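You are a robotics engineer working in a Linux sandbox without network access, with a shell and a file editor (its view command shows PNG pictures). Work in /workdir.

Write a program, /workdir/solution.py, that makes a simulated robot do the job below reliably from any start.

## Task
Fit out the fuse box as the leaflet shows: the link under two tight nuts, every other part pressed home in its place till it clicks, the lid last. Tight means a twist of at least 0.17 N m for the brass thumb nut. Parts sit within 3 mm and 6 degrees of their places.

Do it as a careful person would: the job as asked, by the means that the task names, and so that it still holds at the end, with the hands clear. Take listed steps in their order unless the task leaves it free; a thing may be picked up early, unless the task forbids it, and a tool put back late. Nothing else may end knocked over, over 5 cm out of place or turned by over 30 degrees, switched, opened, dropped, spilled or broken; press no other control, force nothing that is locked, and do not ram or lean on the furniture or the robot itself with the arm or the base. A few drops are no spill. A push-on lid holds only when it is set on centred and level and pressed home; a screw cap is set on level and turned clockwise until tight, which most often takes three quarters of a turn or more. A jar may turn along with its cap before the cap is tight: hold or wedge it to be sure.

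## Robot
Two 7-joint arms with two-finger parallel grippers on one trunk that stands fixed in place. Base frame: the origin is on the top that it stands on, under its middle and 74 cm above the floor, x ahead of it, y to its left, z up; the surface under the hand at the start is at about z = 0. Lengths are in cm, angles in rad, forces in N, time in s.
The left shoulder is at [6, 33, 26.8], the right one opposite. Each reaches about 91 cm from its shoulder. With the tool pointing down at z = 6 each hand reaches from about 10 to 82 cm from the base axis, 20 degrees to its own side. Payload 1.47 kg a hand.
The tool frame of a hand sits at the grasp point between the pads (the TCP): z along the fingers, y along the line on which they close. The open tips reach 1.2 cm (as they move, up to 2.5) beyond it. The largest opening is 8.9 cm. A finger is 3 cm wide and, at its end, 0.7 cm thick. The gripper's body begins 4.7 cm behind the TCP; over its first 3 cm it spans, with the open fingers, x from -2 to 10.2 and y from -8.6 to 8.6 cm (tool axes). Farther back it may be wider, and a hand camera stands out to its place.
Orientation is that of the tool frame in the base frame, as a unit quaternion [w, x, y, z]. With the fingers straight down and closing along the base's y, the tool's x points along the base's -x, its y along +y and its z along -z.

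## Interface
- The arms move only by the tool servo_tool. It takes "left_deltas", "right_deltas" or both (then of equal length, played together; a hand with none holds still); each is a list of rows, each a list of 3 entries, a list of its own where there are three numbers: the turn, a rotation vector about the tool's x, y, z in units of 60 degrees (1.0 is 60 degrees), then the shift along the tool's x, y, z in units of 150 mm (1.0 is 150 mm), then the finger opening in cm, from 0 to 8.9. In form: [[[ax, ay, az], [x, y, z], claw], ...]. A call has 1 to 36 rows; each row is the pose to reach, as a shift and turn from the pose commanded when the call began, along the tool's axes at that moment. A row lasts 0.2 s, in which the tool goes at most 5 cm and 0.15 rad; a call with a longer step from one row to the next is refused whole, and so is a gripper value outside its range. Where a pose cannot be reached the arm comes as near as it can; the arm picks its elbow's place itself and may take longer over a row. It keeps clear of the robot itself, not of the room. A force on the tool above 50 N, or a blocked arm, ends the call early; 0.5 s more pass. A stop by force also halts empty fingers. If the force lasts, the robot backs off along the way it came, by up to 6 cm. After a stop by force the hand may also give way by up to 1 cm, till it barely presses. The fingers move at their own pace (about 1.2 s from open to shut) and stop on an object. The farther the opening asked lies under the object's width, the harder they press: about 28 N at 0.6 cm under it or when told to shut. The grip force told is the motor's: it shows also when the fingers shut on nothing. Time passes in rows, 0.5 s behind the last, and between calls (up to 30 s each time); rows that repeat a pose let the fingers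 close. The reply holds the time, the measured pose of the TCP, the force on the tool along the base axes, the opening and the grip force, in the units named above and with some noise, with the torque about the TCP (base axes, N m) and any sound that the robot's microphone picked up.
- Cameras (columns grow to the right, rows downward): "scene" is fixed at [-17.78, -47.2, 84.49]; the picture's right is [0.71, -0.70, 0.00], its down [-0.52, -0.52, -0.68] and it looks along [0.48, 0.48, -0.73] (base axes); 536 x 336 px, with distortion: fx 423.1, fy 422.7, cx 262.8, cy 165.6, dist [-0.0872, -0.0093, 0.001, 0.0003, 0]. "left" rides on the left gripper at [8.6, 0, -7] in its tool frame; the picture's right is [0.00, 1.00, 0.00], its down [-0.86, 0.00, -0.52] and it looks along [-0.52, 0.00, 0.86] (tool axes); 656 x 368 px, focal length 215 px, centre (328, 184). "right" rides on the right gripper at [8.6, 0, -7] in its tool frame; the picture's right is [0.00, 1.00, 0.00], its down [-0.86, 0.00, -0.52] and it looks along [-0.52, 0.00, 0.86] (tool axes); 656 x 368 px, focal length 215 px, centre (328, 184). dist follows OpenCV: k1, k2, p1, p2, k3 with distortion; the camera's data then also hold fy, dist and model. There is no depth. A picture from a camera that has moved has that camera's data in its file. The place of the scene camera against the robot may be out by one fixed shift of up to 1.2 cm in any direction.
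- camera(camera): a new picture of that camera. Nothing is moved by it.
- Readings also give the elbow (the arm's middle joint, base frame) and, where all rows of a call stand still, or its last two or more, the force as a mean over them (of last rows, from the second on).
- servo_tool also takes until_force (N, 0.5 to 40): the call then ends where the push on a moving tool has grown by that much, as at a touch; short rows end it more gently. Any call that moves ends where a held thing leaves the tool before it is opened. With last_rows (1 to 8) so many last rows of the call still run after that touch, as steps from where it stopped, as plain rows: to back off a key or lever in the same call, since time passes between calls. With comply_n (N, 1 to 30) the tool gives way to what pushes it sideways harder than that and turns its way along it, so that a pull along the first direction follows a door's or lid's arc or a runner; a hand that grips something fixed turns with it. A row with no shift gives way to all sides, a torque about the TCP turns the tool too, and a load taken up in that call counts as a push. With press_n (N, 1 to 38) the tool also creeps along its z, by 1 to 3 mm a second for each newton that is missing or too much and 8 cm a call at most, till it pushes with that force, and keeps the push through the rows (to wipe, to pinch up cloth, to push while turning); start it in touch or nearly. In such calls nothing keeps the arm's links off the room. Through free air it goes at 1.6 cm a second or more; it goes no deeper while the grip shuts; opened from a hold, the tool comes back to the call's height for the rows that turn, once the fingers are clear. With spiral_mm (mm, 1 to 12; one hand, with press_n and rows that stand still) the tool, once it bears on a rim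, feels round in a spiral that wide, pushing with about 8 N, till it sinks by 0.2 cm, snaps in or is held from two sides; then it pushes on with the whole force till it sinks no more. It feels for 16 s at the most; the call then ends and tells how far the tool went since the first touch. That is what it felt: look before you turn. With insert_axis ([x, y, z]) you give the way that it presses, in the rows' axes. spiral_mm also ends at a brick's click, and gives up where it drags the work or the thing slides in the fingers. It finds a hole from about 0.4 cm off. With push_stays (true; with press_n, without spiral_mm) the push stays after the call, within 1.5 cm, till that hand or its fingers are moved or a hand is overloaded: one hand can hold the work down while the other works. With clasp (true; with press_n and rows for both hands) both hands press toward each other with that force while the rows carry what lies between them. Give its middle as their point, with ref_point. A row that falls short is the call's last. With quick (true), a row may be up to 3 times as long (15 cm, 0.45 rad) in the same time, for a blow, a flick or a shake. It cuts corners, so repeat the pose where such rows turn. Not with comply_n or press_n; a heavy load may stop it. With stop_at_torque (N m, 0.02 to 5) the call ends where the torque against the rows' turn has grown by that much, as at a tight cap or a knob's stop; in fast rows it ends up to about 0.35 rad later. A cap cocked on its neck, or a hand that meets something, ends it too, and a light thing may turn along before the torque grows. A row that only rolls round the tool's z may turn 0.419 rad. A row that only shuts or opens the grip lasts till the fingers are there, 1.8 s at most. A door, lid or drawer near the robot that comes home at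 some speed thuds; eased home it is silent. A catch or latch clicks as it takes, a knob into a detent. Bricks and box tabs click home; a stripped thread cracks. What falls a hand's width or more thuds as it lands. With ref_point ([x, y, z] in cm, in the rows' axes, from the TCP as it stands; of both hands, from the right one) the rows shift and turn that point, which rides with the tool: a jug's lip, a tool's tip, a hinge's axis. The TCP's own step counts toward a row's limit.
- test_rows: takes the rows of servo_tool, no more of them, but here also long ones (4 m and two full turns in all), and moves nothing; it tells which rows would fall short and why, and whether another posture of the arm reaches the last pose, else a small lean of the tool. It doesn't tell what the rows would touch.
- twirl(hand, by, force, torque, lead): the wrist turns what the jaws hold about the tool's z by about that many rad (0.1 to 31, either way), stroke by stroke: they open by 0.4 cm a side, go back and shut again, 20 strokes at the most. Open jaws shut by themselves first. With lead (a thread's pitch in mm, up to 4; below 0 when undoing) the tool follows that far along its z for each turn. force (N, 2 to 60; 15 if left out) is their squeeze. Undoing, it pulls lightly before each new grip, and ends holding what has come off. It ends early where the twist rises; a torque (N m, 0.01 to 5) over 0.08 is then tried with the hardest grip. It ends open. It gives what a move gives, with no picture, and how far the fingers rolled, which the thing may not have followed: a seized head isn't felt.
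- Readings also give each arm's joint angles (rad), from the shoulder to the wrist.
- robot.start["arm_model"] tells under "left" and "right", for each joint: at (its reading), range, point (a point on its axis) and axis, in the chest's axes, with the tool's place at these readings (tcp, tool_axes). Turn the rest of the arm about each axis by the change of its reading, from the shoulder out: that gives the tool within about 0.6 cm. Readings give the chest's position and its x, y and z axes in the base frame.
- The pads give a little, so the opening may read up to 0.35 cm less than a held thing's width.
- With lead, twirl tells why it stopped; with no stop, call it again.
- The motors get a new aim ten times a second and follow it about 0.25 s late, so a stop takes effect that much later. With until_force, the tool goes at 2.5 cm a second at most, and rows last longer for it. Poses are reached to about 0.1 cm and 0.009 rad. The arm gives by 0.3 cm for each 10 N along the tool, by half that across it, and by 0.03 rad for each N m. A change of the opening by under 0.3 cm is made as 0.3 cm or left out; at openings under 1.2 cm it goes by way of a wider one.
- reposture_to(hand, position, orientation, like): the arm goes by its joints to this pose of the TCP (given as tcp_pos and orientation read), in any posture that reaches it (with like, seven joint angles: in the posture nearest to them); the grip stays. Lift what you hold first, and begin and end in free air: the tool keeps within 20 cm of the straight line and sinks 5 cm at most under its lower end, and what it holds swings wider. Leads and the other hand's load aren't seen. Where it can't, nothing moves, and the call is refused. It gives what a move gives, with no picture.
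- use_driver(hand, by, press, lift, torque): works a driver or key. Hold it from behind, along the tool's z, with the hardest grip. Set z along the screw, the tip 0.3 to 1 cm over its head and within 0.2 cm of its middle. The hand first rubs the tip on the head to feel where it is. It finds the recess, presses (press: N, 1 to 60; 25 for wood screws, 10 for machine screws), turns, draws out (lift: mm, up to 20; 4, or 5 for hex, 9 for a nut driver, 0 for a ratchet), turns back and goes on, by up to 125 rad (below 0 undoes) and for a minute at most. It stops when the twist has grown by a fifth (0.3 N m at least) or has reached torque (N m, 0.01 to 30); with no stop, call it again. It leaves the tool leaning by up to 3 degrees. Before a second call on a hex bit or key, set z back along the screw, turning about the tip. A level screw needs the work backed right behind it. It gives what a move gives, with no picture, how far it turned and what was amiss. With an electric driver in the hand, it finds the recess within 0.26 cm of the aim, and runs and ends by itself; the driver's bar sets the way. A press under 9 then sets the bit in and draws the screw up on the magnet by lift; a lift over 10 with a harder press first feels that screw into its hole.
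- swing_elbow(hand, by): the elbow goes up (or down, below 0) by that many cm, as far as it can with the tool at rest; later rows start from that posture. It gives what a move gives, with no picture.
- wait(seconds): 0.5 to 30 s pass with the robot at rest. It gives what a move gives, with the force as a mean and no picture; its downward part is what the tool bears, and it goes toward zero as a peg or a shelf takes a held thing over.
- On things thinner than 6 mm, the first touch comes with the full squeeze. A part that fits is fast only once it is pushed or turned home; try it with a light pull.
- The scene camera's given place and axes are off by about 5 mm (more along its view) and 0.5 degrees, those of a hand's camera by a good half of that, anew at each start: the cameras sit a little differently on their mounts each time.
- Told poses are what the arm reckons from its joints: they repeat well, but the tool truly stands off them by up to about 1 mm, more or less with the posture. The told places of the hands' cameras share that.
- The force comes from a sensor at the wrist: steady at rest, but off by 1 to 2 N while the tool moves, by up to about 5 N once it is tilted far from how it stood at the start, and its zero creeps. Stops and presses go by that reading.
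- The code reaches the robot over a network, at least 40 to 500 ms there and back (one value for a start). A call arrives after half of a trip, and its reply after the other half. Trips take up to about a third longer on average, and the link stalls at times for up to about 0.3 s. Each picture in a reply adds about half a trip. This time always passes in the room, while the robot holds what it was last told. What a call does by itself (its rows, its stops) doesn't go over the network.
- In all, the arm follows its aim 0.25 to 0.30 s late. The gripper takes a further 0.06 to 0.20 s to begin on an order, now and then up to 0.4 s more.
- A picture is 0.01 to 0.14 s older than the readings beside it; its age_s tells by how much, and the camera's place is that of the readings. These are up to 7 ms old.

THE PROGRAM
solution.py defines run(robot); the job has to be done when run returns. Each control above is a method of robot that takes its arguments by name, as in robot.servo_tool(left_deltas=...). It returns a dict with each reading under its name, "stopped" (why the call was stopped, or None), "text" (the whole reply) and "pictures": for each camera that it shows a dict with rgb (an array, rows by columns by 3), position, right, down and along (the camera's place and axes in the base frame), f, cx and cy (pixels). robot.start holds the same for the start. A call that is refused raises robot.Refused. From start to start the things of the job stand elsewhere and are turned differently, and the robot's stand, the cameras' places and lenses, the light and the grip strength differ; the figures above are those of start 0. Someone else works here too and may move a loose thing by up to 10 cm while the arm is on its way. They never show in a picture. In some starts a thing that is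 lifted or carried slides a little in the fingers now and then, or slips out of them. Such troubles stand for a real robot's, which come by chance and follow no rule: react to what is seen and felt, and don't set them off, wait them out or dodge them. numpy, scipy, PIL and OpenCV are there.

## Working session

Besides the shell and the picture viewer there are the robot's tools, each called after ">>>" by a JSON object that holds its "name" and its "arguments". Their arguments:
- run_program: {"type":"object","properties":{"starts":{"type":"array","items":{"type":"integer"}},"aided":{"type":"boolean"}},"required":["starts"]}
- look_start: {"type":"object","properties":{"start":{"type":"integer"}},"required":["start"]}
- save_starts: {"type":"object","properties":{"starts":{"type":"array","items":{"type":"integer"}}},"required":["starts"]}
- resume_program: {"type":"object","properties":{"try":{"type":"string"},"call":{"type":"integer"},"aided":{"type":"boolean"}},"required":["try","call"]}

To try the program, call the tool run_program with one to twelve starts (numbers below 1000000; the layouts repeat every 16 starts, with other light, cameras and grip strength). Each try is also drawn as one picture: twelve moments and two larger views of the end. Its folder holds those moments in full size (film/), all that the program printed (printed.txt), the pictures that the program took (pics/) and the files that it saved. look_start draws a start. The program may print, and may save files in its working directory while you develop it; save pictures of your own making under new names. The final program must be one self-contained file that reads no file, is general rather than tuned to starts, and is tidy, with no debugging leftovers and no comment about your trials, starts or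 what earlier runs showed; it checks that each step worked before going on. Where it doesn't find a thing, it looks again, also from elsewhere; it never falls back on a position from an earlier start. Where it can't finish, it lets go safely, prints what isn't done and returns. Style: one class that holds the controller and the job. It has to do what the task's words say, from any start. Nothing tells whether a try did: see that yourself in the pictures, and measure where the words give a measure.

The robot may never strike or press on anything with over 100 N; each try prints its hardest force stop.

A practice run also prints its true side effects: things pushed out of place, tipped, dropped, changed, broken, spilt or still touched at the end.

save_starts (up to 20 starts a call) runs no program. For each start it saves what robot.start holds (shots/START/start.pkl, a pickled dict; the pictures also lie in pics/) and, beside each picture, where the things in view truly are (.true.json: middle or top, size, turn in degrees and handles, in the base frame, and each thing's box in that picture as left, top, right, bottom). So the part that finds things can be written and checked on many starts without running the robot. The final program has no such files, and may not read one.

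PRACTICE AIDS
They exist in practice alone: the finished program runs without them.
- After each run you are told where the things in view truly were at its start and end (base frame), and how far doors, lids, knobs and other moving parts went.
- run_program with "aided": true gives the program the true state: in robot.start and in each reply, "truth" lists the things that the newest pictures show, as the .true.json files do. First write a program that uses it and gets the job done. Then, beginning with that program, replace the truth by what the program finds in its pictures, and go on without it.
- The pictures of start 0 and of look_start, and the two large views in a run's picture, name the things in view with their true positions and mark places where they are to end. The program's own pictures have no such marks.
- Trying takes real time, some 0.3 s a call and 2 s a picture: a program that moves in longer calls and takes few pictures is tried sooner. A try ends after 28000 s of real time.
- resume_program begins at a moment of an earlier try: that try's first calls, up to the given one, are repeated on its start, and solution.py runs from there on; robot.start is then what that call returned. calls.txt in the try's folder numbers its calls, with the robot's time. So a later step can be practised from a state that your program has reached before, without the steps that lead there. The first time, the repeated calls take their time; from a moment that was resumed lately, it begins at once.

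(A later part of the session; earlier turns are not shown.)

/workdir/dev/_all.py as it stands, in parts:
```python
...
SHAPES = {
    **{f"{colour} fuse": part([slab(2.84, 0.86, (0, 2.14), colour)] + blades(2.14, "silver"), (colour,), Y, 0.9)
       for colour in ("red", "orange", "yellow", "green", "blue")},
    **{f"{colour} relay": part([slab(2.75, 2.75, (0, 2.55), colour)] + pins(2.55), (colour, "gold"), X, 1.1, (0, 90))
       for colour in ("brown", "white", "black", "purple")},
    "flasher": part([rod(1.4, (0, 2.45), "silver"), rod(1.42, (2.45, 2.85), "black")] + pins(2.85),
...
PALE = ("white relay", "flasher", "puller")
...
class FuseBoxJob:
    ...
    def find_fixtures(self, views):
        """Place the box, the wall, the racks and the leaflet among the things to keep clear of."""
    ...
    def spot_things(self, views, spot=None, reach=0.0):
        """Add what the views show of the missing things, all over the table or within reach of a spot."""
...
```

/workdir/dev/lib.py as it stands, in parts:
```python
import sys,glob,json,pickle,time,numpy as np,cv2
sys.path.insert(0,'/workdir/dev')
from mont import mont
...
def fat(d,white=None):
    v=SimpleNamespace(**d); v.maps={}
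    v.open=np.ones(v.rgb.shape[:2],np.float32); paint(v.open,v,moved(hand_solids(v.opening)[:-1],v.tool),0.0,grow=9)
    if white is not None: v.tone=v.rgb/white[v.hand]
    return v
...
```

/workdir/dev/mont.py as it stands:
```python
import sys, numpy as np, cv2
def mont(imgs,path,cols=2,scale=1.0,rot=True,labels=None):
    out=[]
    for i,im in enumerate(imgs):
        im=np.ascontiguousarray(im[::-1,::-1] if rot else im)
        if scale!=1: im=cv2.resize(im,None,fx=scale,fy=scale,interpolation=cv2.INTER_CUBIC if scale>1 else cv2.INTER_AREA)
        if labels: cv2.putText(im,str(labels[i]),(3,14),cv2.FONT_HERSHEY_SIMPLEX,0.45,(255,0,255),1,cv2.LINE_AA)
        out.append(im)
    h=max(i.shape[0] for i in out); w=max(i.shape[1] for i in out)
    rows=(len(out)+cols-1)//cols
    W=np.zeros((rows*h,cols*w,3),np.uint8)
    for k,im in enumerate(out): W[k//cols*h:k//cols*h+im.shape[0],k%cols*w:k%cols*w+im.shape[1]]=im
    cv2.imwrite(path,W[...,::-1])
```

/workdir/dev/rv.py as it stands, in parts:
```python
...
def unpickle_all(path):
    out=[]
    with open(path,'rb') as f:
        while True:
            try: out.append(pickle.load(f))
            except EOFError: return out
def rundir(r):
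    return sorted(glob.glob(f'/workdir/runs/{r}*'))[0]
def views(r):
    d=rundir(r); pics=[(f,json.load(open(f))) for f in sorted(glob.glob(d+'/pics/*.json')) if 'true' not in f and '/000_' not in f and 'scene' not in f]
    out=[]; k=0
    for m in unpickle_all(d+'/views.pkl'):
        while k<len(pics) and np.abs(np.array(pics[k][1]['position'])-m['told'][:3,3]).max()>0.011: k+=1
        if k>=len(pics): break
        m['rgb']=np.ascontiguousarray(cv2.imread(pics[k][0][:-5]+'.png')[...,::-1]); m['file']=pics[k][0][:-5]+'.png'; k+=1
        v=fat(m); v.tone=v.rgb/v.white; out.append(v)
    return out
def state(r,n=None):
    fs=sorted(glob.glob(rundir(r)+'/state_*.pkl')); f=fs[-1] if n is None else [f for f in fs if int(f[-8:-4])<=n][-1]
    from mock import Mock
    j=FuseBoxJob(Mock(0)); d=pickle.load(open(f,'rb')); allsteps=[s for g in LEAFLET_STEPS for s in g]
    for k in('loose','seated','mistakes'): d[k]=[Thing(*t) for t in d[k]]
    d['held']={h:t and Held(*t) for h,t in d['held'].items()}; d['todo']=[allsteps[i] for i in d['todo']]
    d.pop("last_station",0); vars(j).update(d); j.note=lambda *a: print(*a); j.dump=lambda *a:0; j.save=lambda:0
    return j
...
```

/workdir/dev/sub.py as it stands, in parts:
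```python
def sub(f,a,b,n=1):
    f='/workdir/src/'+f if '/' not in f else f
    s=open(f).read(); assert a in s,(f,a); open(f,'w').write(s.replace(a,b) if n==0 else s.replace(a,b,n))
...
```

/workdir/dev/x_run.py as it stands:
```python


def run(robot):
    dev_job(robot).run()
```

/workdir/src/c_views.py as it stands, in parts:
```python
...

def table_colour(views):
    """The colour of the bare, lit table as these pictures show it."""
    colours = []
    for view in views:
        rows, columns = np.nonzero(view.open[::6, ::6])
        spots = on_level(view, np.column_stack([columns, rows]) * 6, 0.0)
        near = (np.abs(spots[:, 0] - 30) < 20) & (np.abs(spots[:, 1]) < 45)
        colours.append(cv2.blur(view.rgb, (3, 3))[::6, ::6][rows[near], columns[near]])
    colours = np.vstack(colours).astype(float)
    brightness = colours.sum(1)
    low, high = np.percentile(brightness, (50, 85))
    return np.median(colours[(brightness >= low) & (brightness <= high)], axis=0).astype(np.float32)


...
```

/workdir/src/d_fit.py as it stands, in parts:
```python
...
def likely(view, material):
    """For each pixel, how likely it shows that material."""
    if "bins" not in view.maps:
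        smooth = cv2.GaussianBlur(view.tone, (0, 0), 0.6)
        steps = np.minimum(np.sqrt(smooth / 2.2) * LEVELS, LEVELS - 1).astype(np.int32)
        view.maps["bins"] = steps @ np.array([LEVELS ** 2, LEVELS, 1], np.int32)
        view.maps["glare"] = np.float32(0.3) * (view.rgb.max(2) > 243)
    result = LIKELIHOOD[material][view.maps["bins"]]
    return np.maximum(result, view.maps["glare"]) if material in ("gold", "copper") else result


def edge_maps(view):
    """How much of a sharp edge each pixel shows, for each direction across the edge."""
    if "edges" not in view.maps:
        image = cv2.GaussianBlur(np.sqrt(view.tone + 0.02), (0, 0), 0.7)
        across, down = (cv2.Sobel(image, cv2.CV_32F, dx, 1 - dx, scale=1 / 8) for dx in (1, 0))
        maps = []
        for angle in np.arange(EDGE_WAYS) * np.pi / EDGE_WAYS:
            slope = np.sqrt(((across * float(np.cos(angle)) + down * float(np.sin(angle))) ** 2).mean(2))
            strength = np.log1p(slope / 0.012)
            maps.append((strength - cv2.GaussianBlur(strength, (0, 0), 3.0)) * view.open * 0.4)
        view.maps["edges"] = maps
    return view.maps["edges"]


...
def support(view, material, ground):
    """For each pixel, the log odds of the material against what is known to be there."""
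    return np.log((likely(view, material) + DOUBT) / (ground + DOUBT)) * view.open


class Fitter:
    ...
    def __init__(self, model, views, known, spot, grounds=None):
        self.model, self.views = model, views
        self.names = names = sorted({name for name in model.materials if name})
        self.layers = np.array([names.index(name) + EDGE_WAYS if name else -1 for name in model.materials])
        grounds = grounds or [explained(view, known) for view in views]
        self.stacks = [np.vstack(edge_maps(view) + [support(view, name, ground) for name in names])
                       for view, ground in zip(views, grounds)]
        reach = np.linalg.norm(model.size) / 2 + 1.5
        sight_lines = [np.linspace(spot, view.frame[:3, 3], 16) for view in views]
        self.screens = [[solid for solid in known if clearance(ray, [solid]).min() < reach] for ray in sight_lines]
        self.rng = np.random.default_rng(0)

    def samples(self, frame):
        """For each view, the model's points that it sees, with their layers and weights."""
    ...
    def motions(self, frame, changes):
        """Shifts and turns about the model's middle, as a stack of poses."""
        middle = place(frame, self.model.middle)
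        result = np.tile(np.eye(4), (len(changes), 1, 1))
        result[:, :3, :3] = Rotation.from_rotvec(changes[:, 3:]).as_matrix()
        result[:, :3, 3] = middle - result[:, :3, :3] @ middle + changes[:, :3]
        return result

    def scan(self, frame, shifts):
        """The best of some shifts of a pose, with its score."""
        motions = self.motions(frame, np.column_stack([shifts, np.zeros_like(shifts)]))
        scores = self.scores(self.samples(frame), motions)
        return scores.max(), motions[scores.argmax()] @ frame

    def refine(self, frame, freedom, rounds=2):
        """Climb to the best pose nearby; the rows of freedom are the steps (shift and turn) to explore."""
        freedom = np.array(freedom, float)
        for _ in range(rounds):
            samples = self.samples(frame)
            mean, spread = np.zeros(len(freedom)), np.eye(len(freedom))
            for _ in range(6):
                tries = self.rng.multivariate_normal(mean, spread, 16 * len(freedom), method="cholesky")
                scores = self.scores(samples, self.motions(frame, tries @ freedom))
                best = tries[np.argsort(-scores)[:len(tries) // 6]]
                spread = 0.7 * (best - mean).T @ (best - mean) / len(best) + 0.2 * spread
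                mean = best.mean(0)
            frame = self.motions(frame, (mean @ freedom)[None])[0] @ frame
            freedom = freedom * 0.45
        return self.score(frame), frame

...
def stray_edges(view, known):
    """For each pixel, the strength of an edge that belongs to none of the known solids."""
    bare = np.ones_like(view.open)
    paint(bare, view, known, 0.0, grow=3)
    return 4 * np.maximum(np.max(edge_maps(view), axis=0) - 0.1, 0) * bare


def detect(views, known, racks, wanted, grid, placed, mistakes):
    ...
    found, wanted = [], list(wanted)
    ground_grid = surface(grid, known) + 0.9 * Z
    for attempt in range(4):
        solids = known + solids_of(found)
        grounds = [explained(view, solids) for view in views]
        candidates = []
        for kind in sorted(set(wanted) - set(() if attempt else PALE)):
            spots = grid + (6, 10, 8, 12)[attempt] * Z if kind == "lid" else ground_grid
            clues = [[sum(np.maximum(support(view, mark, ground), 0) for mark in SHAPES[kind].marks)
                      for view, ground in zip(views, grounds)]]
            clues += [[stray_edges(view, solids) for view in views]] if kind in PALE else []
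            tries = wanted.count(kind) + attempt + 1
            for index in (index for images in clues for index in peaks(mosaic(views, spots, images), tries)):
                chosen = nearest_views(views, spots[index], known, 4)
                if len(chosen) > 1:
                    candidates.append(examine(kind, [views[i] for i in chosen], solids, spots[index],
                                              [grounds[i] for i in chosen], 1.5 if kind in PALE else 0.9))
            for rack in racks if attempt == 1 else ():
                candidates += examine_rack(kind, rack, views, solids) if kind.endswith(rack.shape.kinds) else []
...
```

```bash
cd /workdir; ./mk >/dev/null; cat dev/ds.py | head -40; cat > dev/mem.py <<'E'
from rv import *
import resource
rss=lambda: resource.getrusage(resource.RUSAGE_SELF).ru_maxrss/1024
print('import',rss())
r=sys.argv[1]
d=rundir(r); ms=[m for m in unpickle_all(d+'/views.pkl')]
import rv
old=rv.unpickle_all
rv.unpickle_all=lambda p: [m for m in old(p) if m['n']<=int(sys.argv[2])]
vs=views(r); print(len(vs),'views',rss())
j=state(r,70); 
ref=list(j.loose); j.loose=[]
vs=vs[2:-12][::2]+vs[-12:]
t=time.time(); j.find_fixtures(vs); print('fixtures',rss(),time.time()-t)
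t=time.time(); j.spot_things(vs); print('things',rss(),time.time()-t)
for a in j.loose:
    b=min(ref,key=lambda b:np.linalg.norm(a.middle-b.middle)); print(a.kind,round(a.merit,2),round(b.merit,2),np.linalg.norm(a.middle-b.middle).round(2),end=' | ')
E
ls runs/043_start98/state_* | head -1; ./py dev/mem.py 043_start98 56
```

```text
from lib import *
import _all
def kind_of(n):
    return {'copper link':'link','brass thumb nut':'nut','round flasher':'flasher','fuse puller':'puller'}.get(n,n)
def truth_pose(t,roll=0):
    m=SHAPES[kind_of(t['name'])]
    if t['tilt']<45: R=turn(Z,t['yaw']+90)@DOWN
    else:
        a=np.radians(t['yaw']); R=axes((np.cos(a),np.sin(a),0),(-np.sin(a),np.cos(a),0))@turn(Z,roll)
    return shift(*t['centre'])@R@shift(*-m.middle)
def load(s,run='012'):
    D=pickle.load(open(f'/workdir/runs/{run}_start{s}/data.pkl','rb'))
    D['fix']=moved(BOX_SOLIDS+[WALL]+[x for m,P in RACKS for x in moved(m.solids[:1],P)]+moved([LEAFLET_STAND],LEAFLET[1]),D['box'])+ROBOT_SOLIDS
    return D
def show(v,m,P,size=150,r=3.4):
    c=place(P,m.middle); pc=project(v,c); d=np.linalg.norm(c-v.frame[:3,3]); R=r/d*v.focal; k=size/(2*R)
    im=crop(v,c,r,size)
    f=Fitter.__new__(Fitter); f.model=m; f.views=[v]; f.screens=[[]]; f.layers=np.full(len(m.faces),-1)
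    for p in project(v,f.samples(P)[0][0]):
        q=(p-pc+R)*(size-1)/(2*R); cv2.circle(im,tuple(np.round(q*16).astype(int)),14,(0,255,255),-1,cv2.LINE_AA,4)
    return im
def ortho(vs,frame,hx,hy,step,tick=5):
    g=level_grid(frame,hx,hy,step); tot=0;cnt=1e-3
    for v in vs:
        px=project(v,g); w=lookup(v.open,px)*((unit(v.frame[:3,3]-g)@frame[:3,2]).clip(0)**4/np.linalg.norm(g-v.frame[:3,3],axis=2)**4*1e6)
        tot=tot+lookup(v.tone,px)*w[...,None]; cnt=cnt+w[...,None]
    im=np.ascontiguousarray((tot/cnt*170).clip(0,255).astype(np.uint8))
    for x in np.arange(-(hx//tick)*tick,hx+.1,tick):
        for y in np.arange(-(hy//tick)*tick,hy+.1,tick):
            cv2.drawMarker(im,(round((y+hy)/step),round((x+hx)/step)),(255,0,255) if x or y else (0,255,255),cv2.MARKER_CROSS,5)
    return im
runs/043_start98/state_0059.pkl
import 114.2265625
22 views 204.828125
fixtures 355.0390625 3.2404286861419678
spotted 19 missing 1
things 449.55859375 18.305973529815674
red fuse 0.36 0.36 0.01 | green fuse 0.35 0.35 0.0 | blue fuse 0.34 0.35 0.01 | red fuse 0.32 0.35 0.02 | blue fuse 0.3 0.38 0.07 | yellow fuse 0.29 0.27 0.01 | purple relay 0.29 0.29 0.03 | orange fuse 0.29 0.29 0.0 | black relay 0.28 0.32 0.06 | link 0.28 0.27 0.09 | yellow fuse 0.27 0.27 0.0 | orange fuse 0.24 0.32 0.03 | nut 0.22 0.24 0.03 | lid 0.22 0.2 0.03 | green fuse 0.15 0.29 0.06 | brown relay 0.26 0.31 0.06 | flasher 0.23 0.23 0.0 | puller 0.22 0.23 0.03 | white relay 0.15 0.21 0.07 | 
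```

```bash
cd /workdir; ./sb 043
```

```text
== runs/043_start100 
== runs/043_start101 
== runs/043_start102 
== runs/043_start103 [1073 t2240
== runs/043_start104 
== runs/043_start105 [1206 t2691
[943] the yellow fuse has left the right hand
[1021] drag red fuse [35.4 -4.04 1.25] right [-0. -2.5 0. ] [ 0. 0. -1.]
[1055] the red fuse has left the right hand
== runs/043_start109 
== runs/043_start111 
== runs/043_start114 
== runs/043_start97 
== runs/043_start98 [1101 t2630
[342] drag white relay [40.1 25.3 2.19] left [0.65 2.41 0. ] [ 0. 0. -1.]
== runs/043_start99 
```

```bash
cd /workdir; grep -n "tone" src/*.py dev/lib.py dev/mock.py dev/x_dev.py | cut -c1-170; cat dev/sub.py; grep -n "def fat" -A8 dev/lib.py
```

```text
src/c_views.py:96:        return (cv2.blur(view.tone[..., 2], (7, 7)) < 0.5).astype(np.float32)
src/c_views.py:99:        return np.clip(view.tone[..., :2].mean(2) - view.tone[..., 2], 0, 0.25) * dark(view)
src/d_fit.py:19:    tones = np.stack(np.meshgrid(level, level, level, indexing="ij"), -1).reshape(-1, 1, 3)
src/d_fit.py:20:    hue, saturation, value = cv2.cvtColor(tones, cv2.COLOR_RGB2HSV).reshape(-1, 3).T
src/d_fit.py:37:        smooth = cv2.GaussianBlur(view.tone, (0, 0), 0.6)
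src/d_fit.py:48:        image = cv2.GaussianBlur(np.sqrt(view.tone + 0.02), (0, 0), 0.7)
src/d_fit.py:317:        shade = np.log(cv2.GaussianBlur(view.tone.sum(2), (0, 0), 0.6) + 0.05)
src/e_motion.py:83:        view.tone = view.rgb / self.white[hand]
dev/lib.py:16:    if white is not None: v.tone=v.rgb/white[v.hand]
dev/x_dev.py:12:            if hasattr(x,'rgb'): return {k:v for k,v in vars(x).items() if k not in('tone','open','maps')}|{'white':self.white[x.hand]}
dev/x_dev.py:60:        pickle.dump({k:x for k,x in vars(v).items() if k not in('tone','open','maps','rgb')}|{'white':j.white[hand],'truth':R.truth},vf); vf.flush()
def sub(f,a,b,n=1):
    f='/workdir/src/'+f if '/' not in f else f
    s=open(f).read(); assert a in s,(f,a); open(f,'w').write(s.replace(a,b) if n==0 else s.replace(a,b,n))
def cut(f,a,b,new):
    f='/workdir/src/'+f if '/' not in f else f
    s=open(f).read(); i=s.index(a); k=s.index(b,i) if b else len(s); open(f,'w').write(s[:i]+new+s[k:])
13:def fat(d,white=None):
14-    v=SimpleNamespace(**d); v.maps={}
15-    v.open=np.ones(v.rgb.shape[:2],np.float32); paint(v.open,v,moved(hand_solids(v.opening)[:-1],v.tool),0.0,grow=9)
16-    if white is not None: v.tone=v.rgb/white[v.hand]
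17-    return v
18-def wire(im,v,solids,col=(255,0,255),k=1):
19-    for s in solids:
20-        n=len(s.corners)//2
21-        for a,b in [(i,(i+1)%n) for i in range(n)]+[(n+i,n+(i+1)%n) for i in range(n)]+([] if s.smooth else [(i,n+i) for i in range(n)]):
```

```bash
cd /workdir; cp -r src /tmp/src_043; ./py - <<'E' 2>&1 || true
E
cat py; cat > /tmp/e1.py <<'E'
import sys; sys.path.insert(0,'/workdir/dev')
from sub import *
sub('c_views.py','''def table_colour(views):''','''def tone(view):
    """A view's colours against those of the lit table."""
    return view.rgb / view.white


def table_colour(views):''')
sub('c_views.py','cv2.blur(view.tone[..., 2], (7, 7))','cv2.blur(tone(view)[..., 2], (7, 7))')
sub('c_views.py','np.clip(view.tone[..., :2].mean(2) - view.tone[..., 2], 0, 0.25)','np.clip(tone(view) @ np.float32([0.5, 0.5, -1]), 0, 0.25)')
sub('d_fit.py','view.tone','tone(view)',0)
sub('e_motion.py','view.tone = view.rgb / self.white[hand]','view.white = self.white[hand]')
sub('d_fit.py','''np.float32(0.3) * (view.rgb.max(2) > 243)''','''view.rgb.max(2) > 243''')
sub('d_fit.py','''np.maximum(result, view.maps["glare"]) if''','''np.maximum(result, np.float32(0.3) * view.maps["glare"]) if''')
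sub('d_fit.py','''            maps.append((strength - cv2.GaussianBlur(strength, (0, 0), 3.0)) * view.open * 0.4)
        view.maps["edges"] = maps
    return view.maps["edges"]''','''            maps.append((strength - cv2.GaussianBlur(strength, (0, 0), 3.0)) * view.open)
        view.maps["edges"] = np.clip(np.round(np.array(maps) * 50), -127, 127).astype(np.int8)
    return view.maps["edges"] * np.float32(0.008)''')
sub('d_fit.py','np.vstack(edge_maps(view) + [support(view, name, ground) for name in names])','np.vstack([*edge_maps(view), *(support(view, name, ground) for name in names)])')
sub('d_fit.py','''            clues = [[sum(np.maximum(support(view, mark, ground), 0) for mark in SHAPES[kind].marks)
                      for view, ground in zip(views, grounds)]]
            clues += [[stray_edges(view, solids) for view in views]] if kind in PALE else []''','''            clues = [(sum(np.maximum(support(view, mark, ground), 0) for mark in SHAPES[kind].marks)
                      for view, ground in zip(views, grounds))]
            clues += [(stray_edges(view, solids) for view in views)] if kind in PALE else []''')
sub('/workdir/dev/lib.py','if white is not None: v.tone=v.rgb/white[v.hand]','if white is not None: v.white=white[v.hand]')
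sub('/workdir/dev/rv.py','v=fat(m); v.tone=v.rgb/v.white; out','v=fat(m); out')
E
python3 /tmp/e1.py; ./mk; ./py dev/mem.py 043_start98 56
```

```text
#!/usr/bin/env bash
cd /workdir; PYTHONPATH=$PYTHONPATH:/workdir/dev OMP_NUM_THREADS=1 OPENBLAS_NUM_THREADS=1 exec python3 "$@"
2266 solution.py
import 114.33203125
22 views 144.16796875
fixtures 273.62109375 3.050691843032837
spotted 19 missing 1
things 301.1171875 22.535110473632812
red fuse 0.36 0.36 0.01 | green fuse 0.35 0.35 0.0 | blue fuse 0.34 0.35 0.01 | red fuse 0.32 0.35 0.02 | blue fuse 0.31 0.38 0.07 | yellow fuse 0.29 0.27 0.01 | purple relay 0.29 0.29 0.03 | orange fuse 0.29 0.29 0.0 | black relay 0.28 0.32 0.06 | link 0.28 0.27 0.09 | yellow fuse 0.27 0.27 0.0 | orange fuse 0.24 0.32 0.03 | nut 0.22 0.24 0.03 | lid 0.22 0.2 0.03 | green fuse 0.14 0.29 0.07 | brown relay 0.26 0.31 0.06 | flasher 0.23 0.23 0.0 | puller 0.22 0.23 0.03 | white relay 0.15 0.21 0.07 | 
```

```bash
cd /workdir; cat > /tmp/e1.py <<'E'
import sys; sys.path.insert(0,'/workdir/dev')
from sub import *
sub('d_fit.py','''        scores = self.scores(self.samples(frame), motions)
        return scores.max()''','''        samples = self.samples(frame)
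        scores = np.concatenate([self.scores(samples, motions[i:i + 200]) for i in range(0, len(motions), 200)])
        return scores.max()''')
E
python3 /tmp/e1.py; ./mk; ./py dev/mem.py 043_start98 56; echo
```

```text
2267 solution.py
import 114.1640625
22 views 144.125
fixtures 243.17578125 2.8720810413360596
spotted 19 missing 1
things 295.953125 21.065219163894653
red fuse 0.36 0.36 0.01 | green fuse 0.35 0.35 0.0 | blue fuse 0.34 0.35 0.01 | red fuse 0.32 0.35 0.02 | blue fuse 0.31 0.38 0.07 | yellow fuse 0.29 0.27 0.01 | purple relay 0.29 0.29 0.03 | orange fuse 0.29 0.29 0.0 | black relay 0.28 0.32 0.06 | link 0.28 0.27 0.09 | yellow fuse 0.27 0.27 0.0 | orange fuse 0.24 0.32 0.03 | nut 0.22 0.24 0.03 | lid 0.22 0.2 0.03 | green fuse 0.14 0.29 0.07 | brown relay 0.26 0.31 0.06 | flasher 0.23 0.23 0.0 | puller 0.22 0.23 0.03 | white relay 0.15 0.21 0.07 | 
```

View /workdir/runs/043_start98/film.png

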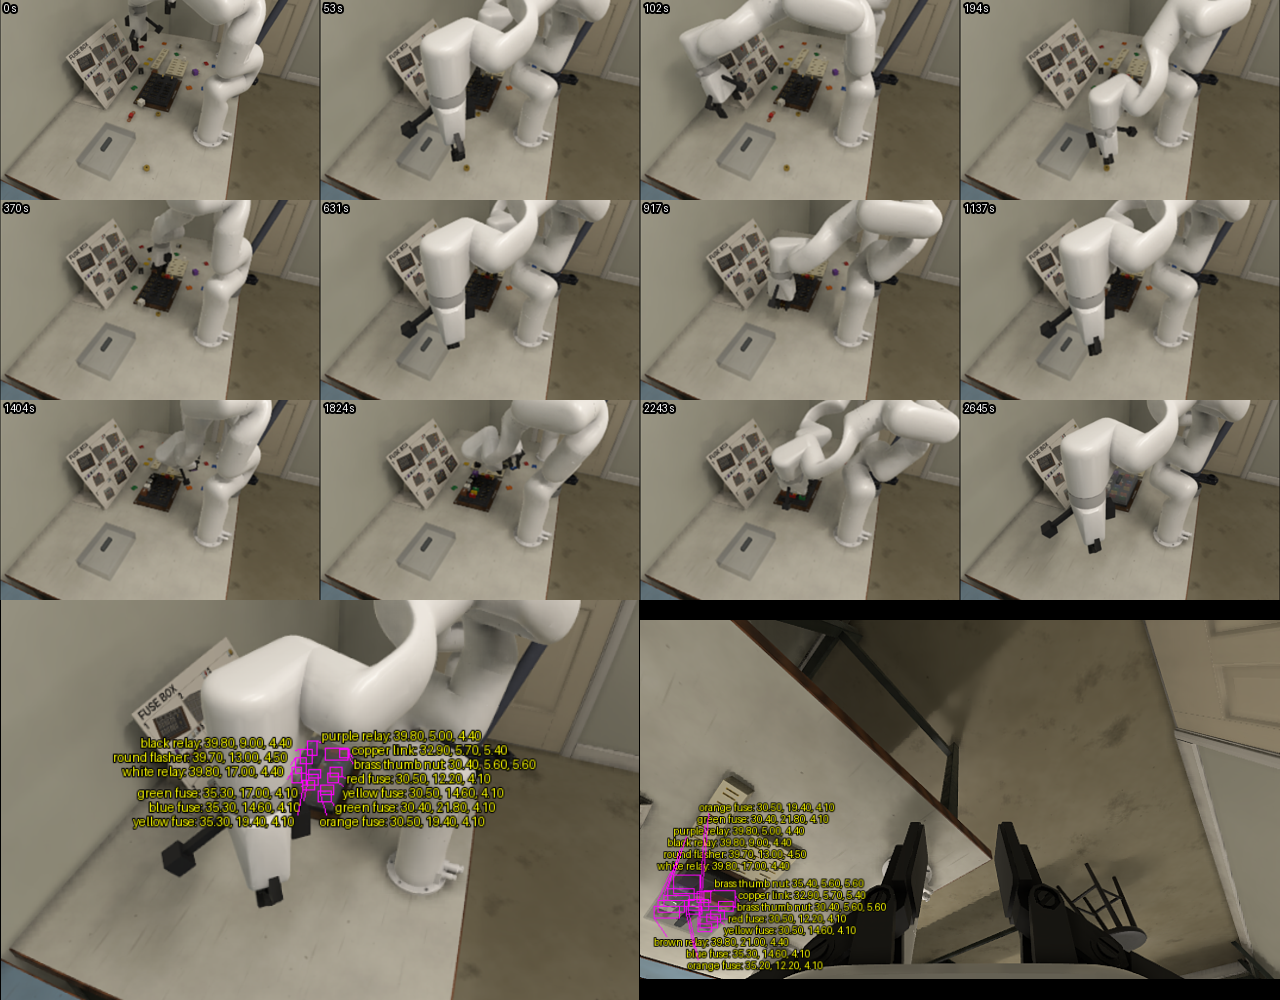

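```bash
cd /workdir; ./mk dev/x_dev.py dev/x_run.py
```

```text
2335 solution.py
```

>>> {"name": "run_program", "arguments": {"starts": [97,99,100,101,102,104,109,111], "aided": true}}

```text
start 97: the program ran to its end; ended at 274 s after 72 calls; force stops 0; side effects: none; picture: runs/044_start97/film.png
truly, at the start (base frame, cm): copper link middle [3.9, 19.7, 0.8], turned -163.0 degrees; brown relay middle [32.5, -5.5, 2.0], turned -90.0 degrees; white relay middle [24.0, 21.8, 1.6], turned 70.0 degrees; round flasher middle [4.8, -17.6, 1.4], turned 14.0 degrees; black relay middle [37.8, 8.8, 1.4], turned -41.0 degrees; purple relay middle [30.3, -36.7, 1.4], turned -45.0 degrees; red fuse middle [2.6, -9.0, 0.5], turned 88.0 degrees; yellow fuse middle [6.4, -23.4, 0.5], turned 78.0 degrees; green fuse middle [28.4, -10.5, 0.5], turned -34.0 degrees; blue fuse middle [48.2, -34.1, 0.5], turned -98.0 degrees; orange fuse middle [42.7, -24.5, 0.5], turned -71.0 degrees; yellow fuse middle [11.4, -9.4, 0.5], turned 131.0 degrees; red fuse middle [36.6, 2.5, 0.5], turned -152.0 degrees; blue fuse middle [28.4, -22.0, 0.5], turned -174.0 degrees; fuse puller middle [18.4, -26.0, 2.7], turned -90.0 degrees; fuse box lid middle [35.2, 47.4, 3.4], turned -44.0 degrees
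truly, at the end (base frame, cm): copper link middle [3.9, 19.7, 0.8], turned -163.0 degrees; brass thumb nut middle [19.7, 41.0, 0.8], turned 87.0 degrees; brass thumb nut middle [20.0, 30.6, 0.8], turned -83.0 degrees; brown relay middle [32.5, -5.5, 2.0], turned -90.0 degrees; white relay middle [24.0, 21.8, 1.6], turned 70.0 degrees; round flasher middle [4.8, -17.6, 1.4], turned 14.0 degrees; black relay middle [37.8, 8.8, 1.4], turned -41.0 degrees; purple relay middle [30.3, -36.7, 1.4], turned -45.0 degrees; red fuse middle [2.6, -9.0, 0.5], turned 88.0 degrees; yellow fuse middle [6.4, -23.4, 0.5], turned 78.0 degrees; green fuse middle [28.4, -10.5, 0.5], turned -34.0 degrees; blue fuse middle [48.2, -34.1, 0.5], turned -98.0 degrees; orange fuse middle [13.9, -0.4, 0.5], turned 118.0 degrees; green fuse middle [19.2, -32.5, 0.5], turned 136.0 degrees; orange fuse middle [42.7, -24.5, 0.5], turned -71.0 degrees; yellow fuse middle [11.4, -9.4, 0.5], turned 131.0 degrees
Not done: link, nut, nut, brown relay, white relay, flasher, black relay, purple relay, red fuse, yellow fuse, green fuse, blue fuse, orange fuse, puller, green fuse, orange fuse, yellow fuse, red fuse, blue fuse, lid.

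start 99: the program ran to its end; ended at 2789 s after 1390 calls; force stops 0; side effects: none; picture: runs/044_start99/film.png
truly, at the start (base frame, cm): copper link middle [14.6, 21.2, 0.8], turned -102.0 degrees; brass thumb nut middle [32.6, 33.0, 0.8], turned 77.0 degrees; brass thumb nut middle [14.2, 29.7, 0.8], turned -92.0 degrees; brown relay middle [33.6, -1.7, 1.4], turned 65.0 degrees; white relay middle [48.6, 15.7, 1.4], turned -51.0 degrees; round flasher middle [53.3, -24.3, 1.4], turned -72.0 degrees; black relay middle [22.8, -13.9, 1.4], turned 65.0 degrees; purple relay middle [57.3, -14.4, 1.4], turned -102.0 degrees; red fuse middle [38.8, -17.7, 0.5], turned -20.0 degrees; yellow fuse middle [29.2, -29.5, 0.5], turned -60.0 degrees; green fuse middle [8.5, -10.8, 0.5], turned 94.0 degrees; blue fuse middle [18.6, 3.8, 0.5], turned 114.0 degrees; orange fuse middle [38.2, -27.9, 0.5], turned -82.0 degrees; green fuse middle [25.3, 6.7, 1.0], turned 180.0 degrees; orange fuse middle [10.9, 4.8, 0.5], turned -7.0 degrees; yellow fuse middle [21.6, 25.5, 0.5], turned -76.0 degrees
truly, at the end (base frame, cm): copper link middle [32.9, 5.7, 5.4], turned -90.0 degrees; brass thumb nut middle [35.4, 5.6, 5.6], turned 80.0 degrees; brass thumb nut middle [30.4, 5.6, 5.6], turned -160.0 degrees; brown relay middle [39.8, 21.0, 4.4], turned -90.0 degrees; white relay middle [39.8, 17.0, 4.4], turned -90.0 degrees; round flasher middle [39.7, 13.0, 4.5], turned 91.0 degrees; black relay middle [39.8, 9.0, 4.4], turned 90.0 degrees; purple relay middle [39.8, 5.0, 4.4], turned 90.0 degrees; red fuse middle [30.5, 12.2, 4.1], turned -90.0 degrees; yellow fuse middle [35.3, 19.4, 4.1], turned 90.0 degrees; green fuse middle [35.3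, 17.0, 4.1], turned -90.0 degrees; blue fuse middle [35.3, 14.6, 4.1], turned -90.0 degrees; orange fuse middle [35.3, 12.2, 4.1], turned -90.0 degrees; green fuse middle [30.5, 21.8, 4.1], turned 90.0 degrees; orange fuse middle [30.5, 19.4, 4.1], turned 90.0 degrees; yellow fuse middle [30.5, 14.6, 4.1], turned -90.0 degrees
All is fitted.

start 100: the program ran to its end; ended at 2410 s after 1166 calls; force stops 0; side effects: none; picture: runs/044_start100/film.png
truly, at the start (base frame, cm): copper link middle [14.1, -0.7, 0.8], turned -172.0 degrees; brass thumb nut middle [45.7, -1.8, 0.8], turned -125.0 degrees; brass thumb nut middle [17.8, -17.7, 0.8], turned 28.0 degrees; brown relay middle [7.1, -47.8, 1.4], turned -2.0 degrees; white relay middle [38.9, -61.1, 1.4], turned 53.0 degrees; round flasher middle [58.8, -59.2, 1.4], turned -64.0 degrees; black relay middle [39.1, -41.4, 1.4], turned 167.0 degrees; purple relay middle [48.4, -13.7, 1.4], turned 21.0 degrees; red fuse middle [20.4, -58.2, 0.5], turned -171.0 degrees; yellow fuse middle [33.0, -64.9, 0.5], turned 122.0 degrees; green fuse middle [31.3, -54.0, 0.5], turned -35.0 degrees; blue fuse middle [35.6, -29.0, 1.3], turned -174.0 degrees; orange fuse middle [26.9, -31.2, 0.5], turned 177.0 degrees; green fuse middle [47.2, -24.7, 0.5], turned 114.0 degrees; orange fuse middle [16.1, -37.5, 0.5], turned -142.0 degrees; yellow fuse middle [51.8, -41.7, 0.5], turned -95.0 degrees
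truly, at the end (base frame, cm): copper link middle [32.9, -24.3, 5.4], turned -90.0 degrees; brass thumb nut middle [35.4, -24.4, 5.6], turned -56.0 degrees; brass thumb nut middle [30.4, -24.4, 5.6], turned -177.0 degrees; brown relay middle [39.8, -9.0, 4.4], turned 90.0 degrees; white relay middle [39.8, -13.0, 4.4], turned 90.0 degrees; round flasher middle [39.7, -17.0, 4.5], turned 90.0 degrees; black relay middle [39.8, -21.0, 4.4], turned 90.0 degrees; purple relay middle [39.8, -25.0, 4.4], turned 90.0 degrees; red fuse middle [35.3, -8.2, 4.1], turned -90.0 degrees; yellow fuse middle [30.5, -15.4, 4.1], turned 90.0 degrees; green fuse middle [30.5, -8.2, 4.1], turned 90.0 degrees; blue fuse middle [30.5, -20.2, 4.1], turned 90.0 degrees; orange fuse middle [35.3, -17.8, 4.1], turned 90.0 degrees; green fuse middle [35.3, -13.0, 4.1], turned 90.0 degrees; orange fuse middle [30.5, -10.6, 4.1], turned 90.0 degrees; yellow fuse middle [35.3, -10.6, 4.1], turned -90.0 degrees
All is fitted.

start 101: the program ran to its end; ended at 2271 s after 1131 calls; force stops 0; side effects: none; picture: runs/044_start101/film.png
truly, at the start (base frame, cm): copper link middle [32.6, 27.4, 0.8], turned 87.0 degrees; brass thumb nut middle [21.4, 19.0, 0.8], turned 99.0 degrees; brass thumb nut middle [39.0, 20.1, 0.8], turned -133.0 degrees; brown relay middle [19.8, -16.6, 1.4], turned 121.0 degrees; white relay middle [35.7, -39.4, 1.4], turned 94.0 degrees; round flasher middle [41.9, -42.4, 1.4], turned -19.0 degrees; black relay middle [42.5, -12.4, 1.4], turned -98.0 degrees; purple relay middle [48.2, -9.9, 1.4], turned 145.0 degrees; yellow fuse middle [34.0, 15.6, 1.2], turned 90.0 degrees; green fuse middle [18.4, 9.4, 0.5], turned 74.0 degrees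; blue fuse middle [57.1, -31.7, 0.5], turned -120.0 degrees; orange fuse middle [23.3, 8.6, 0.5], turned 94.0 degrees; green fuse middle [28.8, -13.4, 0.5], turned 39.0 degrees; yellow fuse middle [24.8, 1.3, 0.8], turned 180.0 degrees; red fuse middle [35.7, -10.1, 1.1], turned -90.0 degrees; blue fuse middle [14.8, -9.5, 0.5], turned -161.0 degrees
truly, at the end (base frame, cm): copper link middle [33.0, -4.3, 5.4], turned -90.0 degrees; brass thumb nut middle [30.4, -4.4, 5.6], turned 69.0 degrees; brass thumb nut middle [35.4, -4.4, 5.6], turned 18.0 degrees; brown relay middle [39.7, 11.0, 4.4], turned -90.0 degrees; white relay middle [39.7, 7.0, 4.4], turned 90.0 degrees; round flasher middle [39.7, 3.0, 4.5], turned 91.0 degrees; black relay middle [39.7, -1.0, 4.4], turned -90.0 degrees; purple relay middle [39.7, -5.0, 4.4], turned 90.0 degrees; red fuse middle [30.5, 2.2, 4.1], turned -90.0 degrees; yellow fuse middle [30.5, 4.6, 4.1], turned -90.0 degrees; green fuse middle [35.3, 7.0, 4.1], turned -90.0 degrees; blue fuse middle [30.5, -0.2, 4.1], turned -90.0 degrees; orange fuse middle [35.3, 2.2, 4.1], turned 90.0 degrees; green fuse middle [30.5, 11.8, 4.1], turned -90.0 degrees; orange fuse middle [30.5, 9.4, 4.1], turned -90.0 degrees; blue fuse middle [35.2, 4.6, 4.1], turned -90.0 degrees
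All is fitted.

start 102: the program ran to its end; ended at 2301 s after 1167 calls; force stops 0; side effects: none; picture: runs/044_start102/film.png
truly, at the start (base frame, cm): copper link middle [10.1, -3.7, 0.8], turned 25.0 degrees; brass thumb nut middle [31.6, -8.9, 0.8], turned 60.0 degrees; brass thumb nut middle [22.5, -3.8, 0.8], turned 157.0 degrees; brown relay middle [44.6, -32.9, 2.0], turned 0.0 degrees; white relay middle [20.6, -31.3, 1.4], turned 2.0 degrees; round flasher middle [16.1, -49.9, 1.4], turned -95.0 degrees; black relay middle [39.6, -50.1, 1.4], turned 77.0 degrees; purple relay middle [47.9, -23.1, 1.4], turned -180.0 degrees; red fuse middle [30.0, -40.5, 0.9], turned -90.0 degrees; yellow fuse middle [25.8, -16.4, 1.3], turned 180.0 degrees; green fuse middle [15.1, -43.1, 0.5], turned -80.0 degrees; blue fuse middle [20.2, -19.2, 0.5], turned 17.0 degrees; orange fuse middle [35.1, -39.4, 1.3], turned -90.0 degrees; green fuse middle [15.0, -28.2, 0.5], turned 51.0 degrees; orange fuse middle [52.0, -53.5, 0.5], turned 124.0 degrees; yellow fuse middle [40.0, -71.6, 0.5], turned -10.0 degrees
truly, at the end (base frame, cm): copper link middle [32.9, -34.3, 5.4], turned 90.0 degrees; brass thumb nut middle [35.4, -34.4, 5.6], turned -158.0 degrees; brass thumb nut middle [30.4, -34.4, 5.6], turned -122.0 degrees; brown relay middle [39.7, -19.0, 4.4], turned -90.0 degrees; white relay middle [39.7, -23.0, 4.4], turned 90.0 degrees; round flasher middle [39.7, -27.0, 4.5], turned 90.0 degrees; black relay middle [39.7, -31.0, 4.4], turned -90.0 degrees; purple relay middle [39.7, -35.0, 4.4], turned 90.0 degrees; red fuse middle [30.5, -27.8, 4.1], turned -90.0 degrees; yellow fuse middle [30.5, -25.4, 4.1], turned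 -90.0 degrees; green fuse middle [35.3, -23.0, 4.1], turned -90.0 degrees; blue fuse middle [30.4, -30.2, 4.1], turned 90.0 degrees; orange fuse middle [30.5, -20.6, 4.1], turned 90.0 degrees; green fuse middle [30.5, -18.2, 4.1], turned 90.0 degrees; orange fuse middle [35.3, -27.8, 4.1], turned -90.0 degrees; red fuse middle [35.3, -18.2, 4.1], turned -90.0 degrees
All is fitted.

start 104: the program ran to its end; ended at 2888 s after 1278 calls; force stops 0; side effects: none; picture: runs/044_start104/film.png
truly, at the start (base frame, cm): copper link middle [27.5, 29.4, 0.8], turned 156.0 degrees; brass thumb nut middle [33.8, 24.7, 0.8], turned 70.0 degrees; brass thumb nut middle [18.5, 20.2, 0.8], turned 24.0 degrees; brown relay middle [37.5, -11.7, 1.4], turned 108.0 degrees; white relay middle [16.3, -35.0, 1.4], turned 159.0 degrees; round flasher middle [44.7, -23.2, 1.4], turned -68.0 degrees; black relay middle [15.0, -8.1, 1.4], turned 127.0 degrees; purple relay middle [5.6, -13.3, 1.4], turned 61.0 degrees; red fuse middle [34.8, -41.2, 0.5], turned -49.0 degrees; yellow fuse middle [43.5, -2.9, 0.5], turned -9.0 degrees; green fuse middle [9.7, 3.2, 0.5], turned -7.0 degrees; blue fuse middle [28.2, -39.4, 0.5], turned 130.0 degrees; orange fuse middle [32.9, -25.3, 0.5], turned -172.0 degrees; green fuse middle [43.9, 3.5, 0.5], turned -57.0 degrees; orange fuse middle [20.2, -3.2, 1.0], turned 180.0 degrees; red fuse middle [2.7, -20.1, 0.5], turned -52.0 degrees
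truly, at the end (base frame, cm): copper link middle [27.8, -4.4, 5.4], turned -90.0 degrees; brass thumb nut middle [30.4, -4.4, 5.6], turned 66.0 degrees; brass thumb nut middle [25.4, -4.4, 5.6], turned 22.0 degrees; brown relay middle [34.8, 11.0, 4.4], turned 90.0 degrees; white relay middle [34.8, 7.0, 4.4], turned -90.0 degrees; round flasher middle [34.7, 3.0, 4.5], turned 89.0 degrees; black relay middle [34.8, -1.0, 4.4], turned -90.0 degrees; purple relay middle [34.8, -5.0, 4.4], turned 90.0 degrees; yellow fuse middle [25.5, 4.6, 4.1], turned -90.0 degrees; green fuse middle [25.5, 11.8, 4.1], turned 90.0 degrees; blue fuse middle [25.5, -0.2, 4.1], turned 90.0 degrees; orange fuse middle [30.3, 2.2, 4.1], turned 90.0 degrees; green fuse middle [30.3, 7.0, 4.1], turned 90.0 degrees; orange fuse middle [25.5, 9.4, 4.1], turned 90.0 degrees; yellow fuse middle [30.3, 9.4, 4.1], turned 90.0 degrees; red fuse middle [25.5, 2.2, 4.1], turned 90.0 degrees
All is fitted.

start 109: the program ran to its end; ended at 2206 s after 1052 calls; force stops 0; side effects: none; picture: runs/044_start109/film.png
truly, at the start (base frame, cm): copper link middle [19.4, 11.6, 0.8], turned 109.0 degrees; brass thumb nut middle [21.4, 17.9, 0.8], turned -158.0 degrees; brass thumb nut middle [38.5, 25.2, 0.8], turned 128.0 degrees; brown relay middle [45.4, 5.2, 1.8], turned 34.0 degrees; white relay middle [47.8, -5.4, 1.4], turned -85.0 degrees; round flasher middle [31.1, -32.5, 1.4], turned 115.0 degrees; black relay middle [45.1, 12.7, 1.8], turned 0.0 degrees; purple relay middle [10.8, -15.4, 1.4], turned 168.0 degrees; red fuse middle [17.5, 1.0, 0.5], turned -128.0 degrees; yellow fuse middle [20.1, -9.2, 0.5], turned 122.0 degrees; green fuse middle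 [60.9, -22.6, 0.5], turned -172.0 degrees; blue fuse middle [53.7, -32.3, 0.5], turned 45.0 degrees; orange fuse middle [11.9, -9.3, 0.5], turned -177.0 degrees; green fuse middle [22.2, -33.6, 0.5], turned -25.0 degrees; orange fuse middle [35.9, -38.8, 0.5], turned 98.0 degrees; yellow fuse middle [24.2, -17.7, 0.5], turned 158.0 degrees
truly, at the end (base frame, cm): copper link middle [32.8, 0.7, 5.4], turned -90.0 degrees; brass thumb nut middle [30.4, 0.6, 5.6], turned -93.0 degrees; brass thumb nut middle [35.4, 0.6, 5.6], turned -160.0 degrees; brown relay middle [39.7, 16.0, 4.4], turned -90.0 degrees; white relay middle [39.8, 12.0, 4.4], turned 90.0 degrees; round flasher middle [39.7, 8.0, 4.5], turned -91.0 degrees; black relay middle [39.7, 4.0, 4.4], turned -90.0 degrees; purple relay middle [39.7, 0.1, 4.4], turned -90.0 degrees; red fuse middle [30.5, 7.2, 4.1], turned 90.0 degrees; green fuse middle [30.5, 16.8, 4.1], turned 90.0 degrees; blue fuse middle [35.3, 9.6, 4.1], turned -90.0 degrees; orange fuse middle [30.6, 14.4, 4.1], turned -90.0 degrees; green fuse middle [35.3, 12.0, 4.1], turned 90.0 degrees; orange fuse middle [35.3, 7.2, 4.1], turned -90.0 degrees; yellow fuse middle [30.5, 9.6, 4.1], turned 90.0 degrees; blue fuse middle [30.5, 4.8, 4.1], turned 90.0 degrees
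All is fitted.

start 111: the program ran to its end; ended at 2546 s after 1153 calls; force stops 0; side effects: none; picture: runs/044_start111/film.png
truly, at the start (base frame, cm): copper link middle [5.9, 18.3, 0.8], turned -46.0 degrees; brass thumb nut middle [21.9, 27.9, 0.8], turned -71.0 degrees; brass thumb nut middle [25.9, 47.4, 0.8], turned -31.0 degrees; brown relay middle [48.8, 10.9, 1.4], turned -145.0 degrees; white relay middle [48.4, 18.8, 1.4], turned 89.0 degrees; round flasher middle [12.5, -6.3, 1.4], turned 113.0 degrees; black relay middle [38.9, -10.1, 1.4], turned 171.0 degrees; purple relay middle [49.8, -1.2, 1.4], turned -116.0 degrees; red fuse middle [53.7, -21.4, 0.5], turned 178.0 degrees; yellow fuse middle [39.0, -21.0, 0.5], turned 175.0 degrees; green fuse middle [24.9, 9.6, 1.0], turned 180.0 degrees; blue fuse middle [49.3, -30.8, 0.5], turned -121.0 degrees; orange fuse middle [39.7, -31.1, 0.5], turned -133.0 degrees; green fuse middle [29.1, 0.2, 1.3], turned -80.0 degrees; orange fuse middle [36.8, -1.9, 0.5], turned 40.0 degrees; yellow fuse middle [25.5, -34.3, 0.5], turned 61.0 degrees
truly, at the end (base frame, cm): copper link middle [32.8, 5.6, 5.4], turned 90.0 degrees; brass thumb nut middle [30.4, 5.6, 5.6], turned -79.0 degrees; brass thumb nut middle [35.4, 5.6, 5.6], turned -97.0 degrees; brown relay middle [39.8, 21.0, 4.4], turned -90.0 degrees; white relay middle [39.8, 17.0, 4.4], turned -90.0 degrees; round flasher middle [39.7, 13.0, 4.5], turned 90.0 degrees; black relay middle [39.8, 9.0, 4.4], turned -90.0 degrees; purple relay middle [39.8, 5.0, 4.4], turned 90.0 degrees; green fuse middle [30.4, 21.8, 4.1], turned -90.0 degrees; blue fuse middle [35.3, 14.6, 4.1], turned -90.0 degrees;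 orange fuse middle [35.3, 12.2, 4.1], turned -90.0 degrees; green fuse middle [35.3, 17.0, 4.1], turned -90.0 degrees; orange fuse middle [30.5, 19.4, 4.1], turned -90.0 degrees; yellow fuse middle [30.4, 14.6, 4.1], turned -90.0 degrees; red fuse middle [30.5, 12.2, 4.1], turned 90.0 degrees; blue fuse middle [30.5, 9.8, 4.1], turned -90.0 degrees
All is fitted.
```

```bash
cd /workdir; cut -c1-330 runs/044_start97/log.txt | head -60; ./sb 044 | grep -v "^== runs/044_start97" | cut -c1-160 | tail -40
```

```text
[50 t103] spotted 20 missing 0
[50 t103] survey [25.01  7.99  0.  ] missing []
[51 t136] SETBACK there is no clear way for the left arm
[52 t145] SETBACK there is no clear way for the left arm
[53 t160] SETBACK there is no clear way for the left arm
[54 t172] SETBACK there is no clear way for the left arm
[55 t177] SETBACK there is no clear way for the left arm
[56 t182] SETBACK there is no clear way for the left arm
[57 t188] SETBACK there is no clear way for the left arm
[58 t193] SETBACK there is no clear way for the left arm
[59 t199] SETBACK there is no clear way for the left arm
[60 t205] SETBACK there is no clear way for the left arm
[61 t211] SETBACK there is no clear way for the left arm
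[62 t217] SETBACK there is no clear way for the left arm
[63 t223] SETBACK there is no clear way for the left arm
[64 t228] SETBACK there is no clear way for the left arm
[65 t234] SETBACK there is no clear way for the left arm
[66 t240] SETBACK there is no clear way for the left arm
[67 t246] SETBACK there is no clear way for the left arm
[68 t252] SETBACK there is no clear way for the left arm
[69 t258] SETBACK there is no clear way for the left arm
[70 t264] SETBACK there is no clear way for the left arm
[71 t269] SETBACK there is no clear way for the left arm
[72 t274] SETBACK there is no clear way for the left arm
[442] the black relay has left the left hand
[1061] the blue fuse has left the left hand
[51] there is no clear way for the left arm
[52] there is no clear way for the left arm
[53] there is no clear way for the left arm
[54] there is no clear way for the left arm
[55] there is no clear way for the left arm
[56] there is no clear way for the left arm
[57] there is no clear way for the left arm
[58] there is no clear way for the left arm
[59] there is no clear way for the left arm
[60] there is no clear way for the left arm
[61] there is no clear way for the left arm
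[62] there is no clear way for the left arm
[63] there is no clear way for the left arm
[64] there is no clear way for the left arm
[65] there is no clear way for the left arm
[66] there is no clear way for the left arm
[67] there is no clear way for the left arm
[68] there is no clear way for the left arm
[69] there is no clear way for the left arm
[70] there is no clear way for the left arm
[71] there is no clear way for the left arm
[72] there is no clear way for the left arm
== runs/044_start99 [1384 t2777
[172] the nut lies where it can't be got at
[195] the nut lies where it can't be got at
[220] the nut lies where it can't be got at
[239] the nut lies where it can't be got at
[263] the nut lies where it can't be got at
[289] the nut lies where it can't be got at
[310] the nut lies where it can't be got at
[332] the nut lies where it can't be got at
[358] the nut lies where it can't be got at
[378] the nut lies where it can't be got at
[399] the nut lies where it can't be got at
[424] the nut lies where it can't be got at
[475] the nut isn't where it was seen
[1092] drag green fuse [25.41 6.71 0.98] left [-3.38 0.91 0. ] [ 0. 0. -1.]
[1101] the left hand falls short of its place
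```

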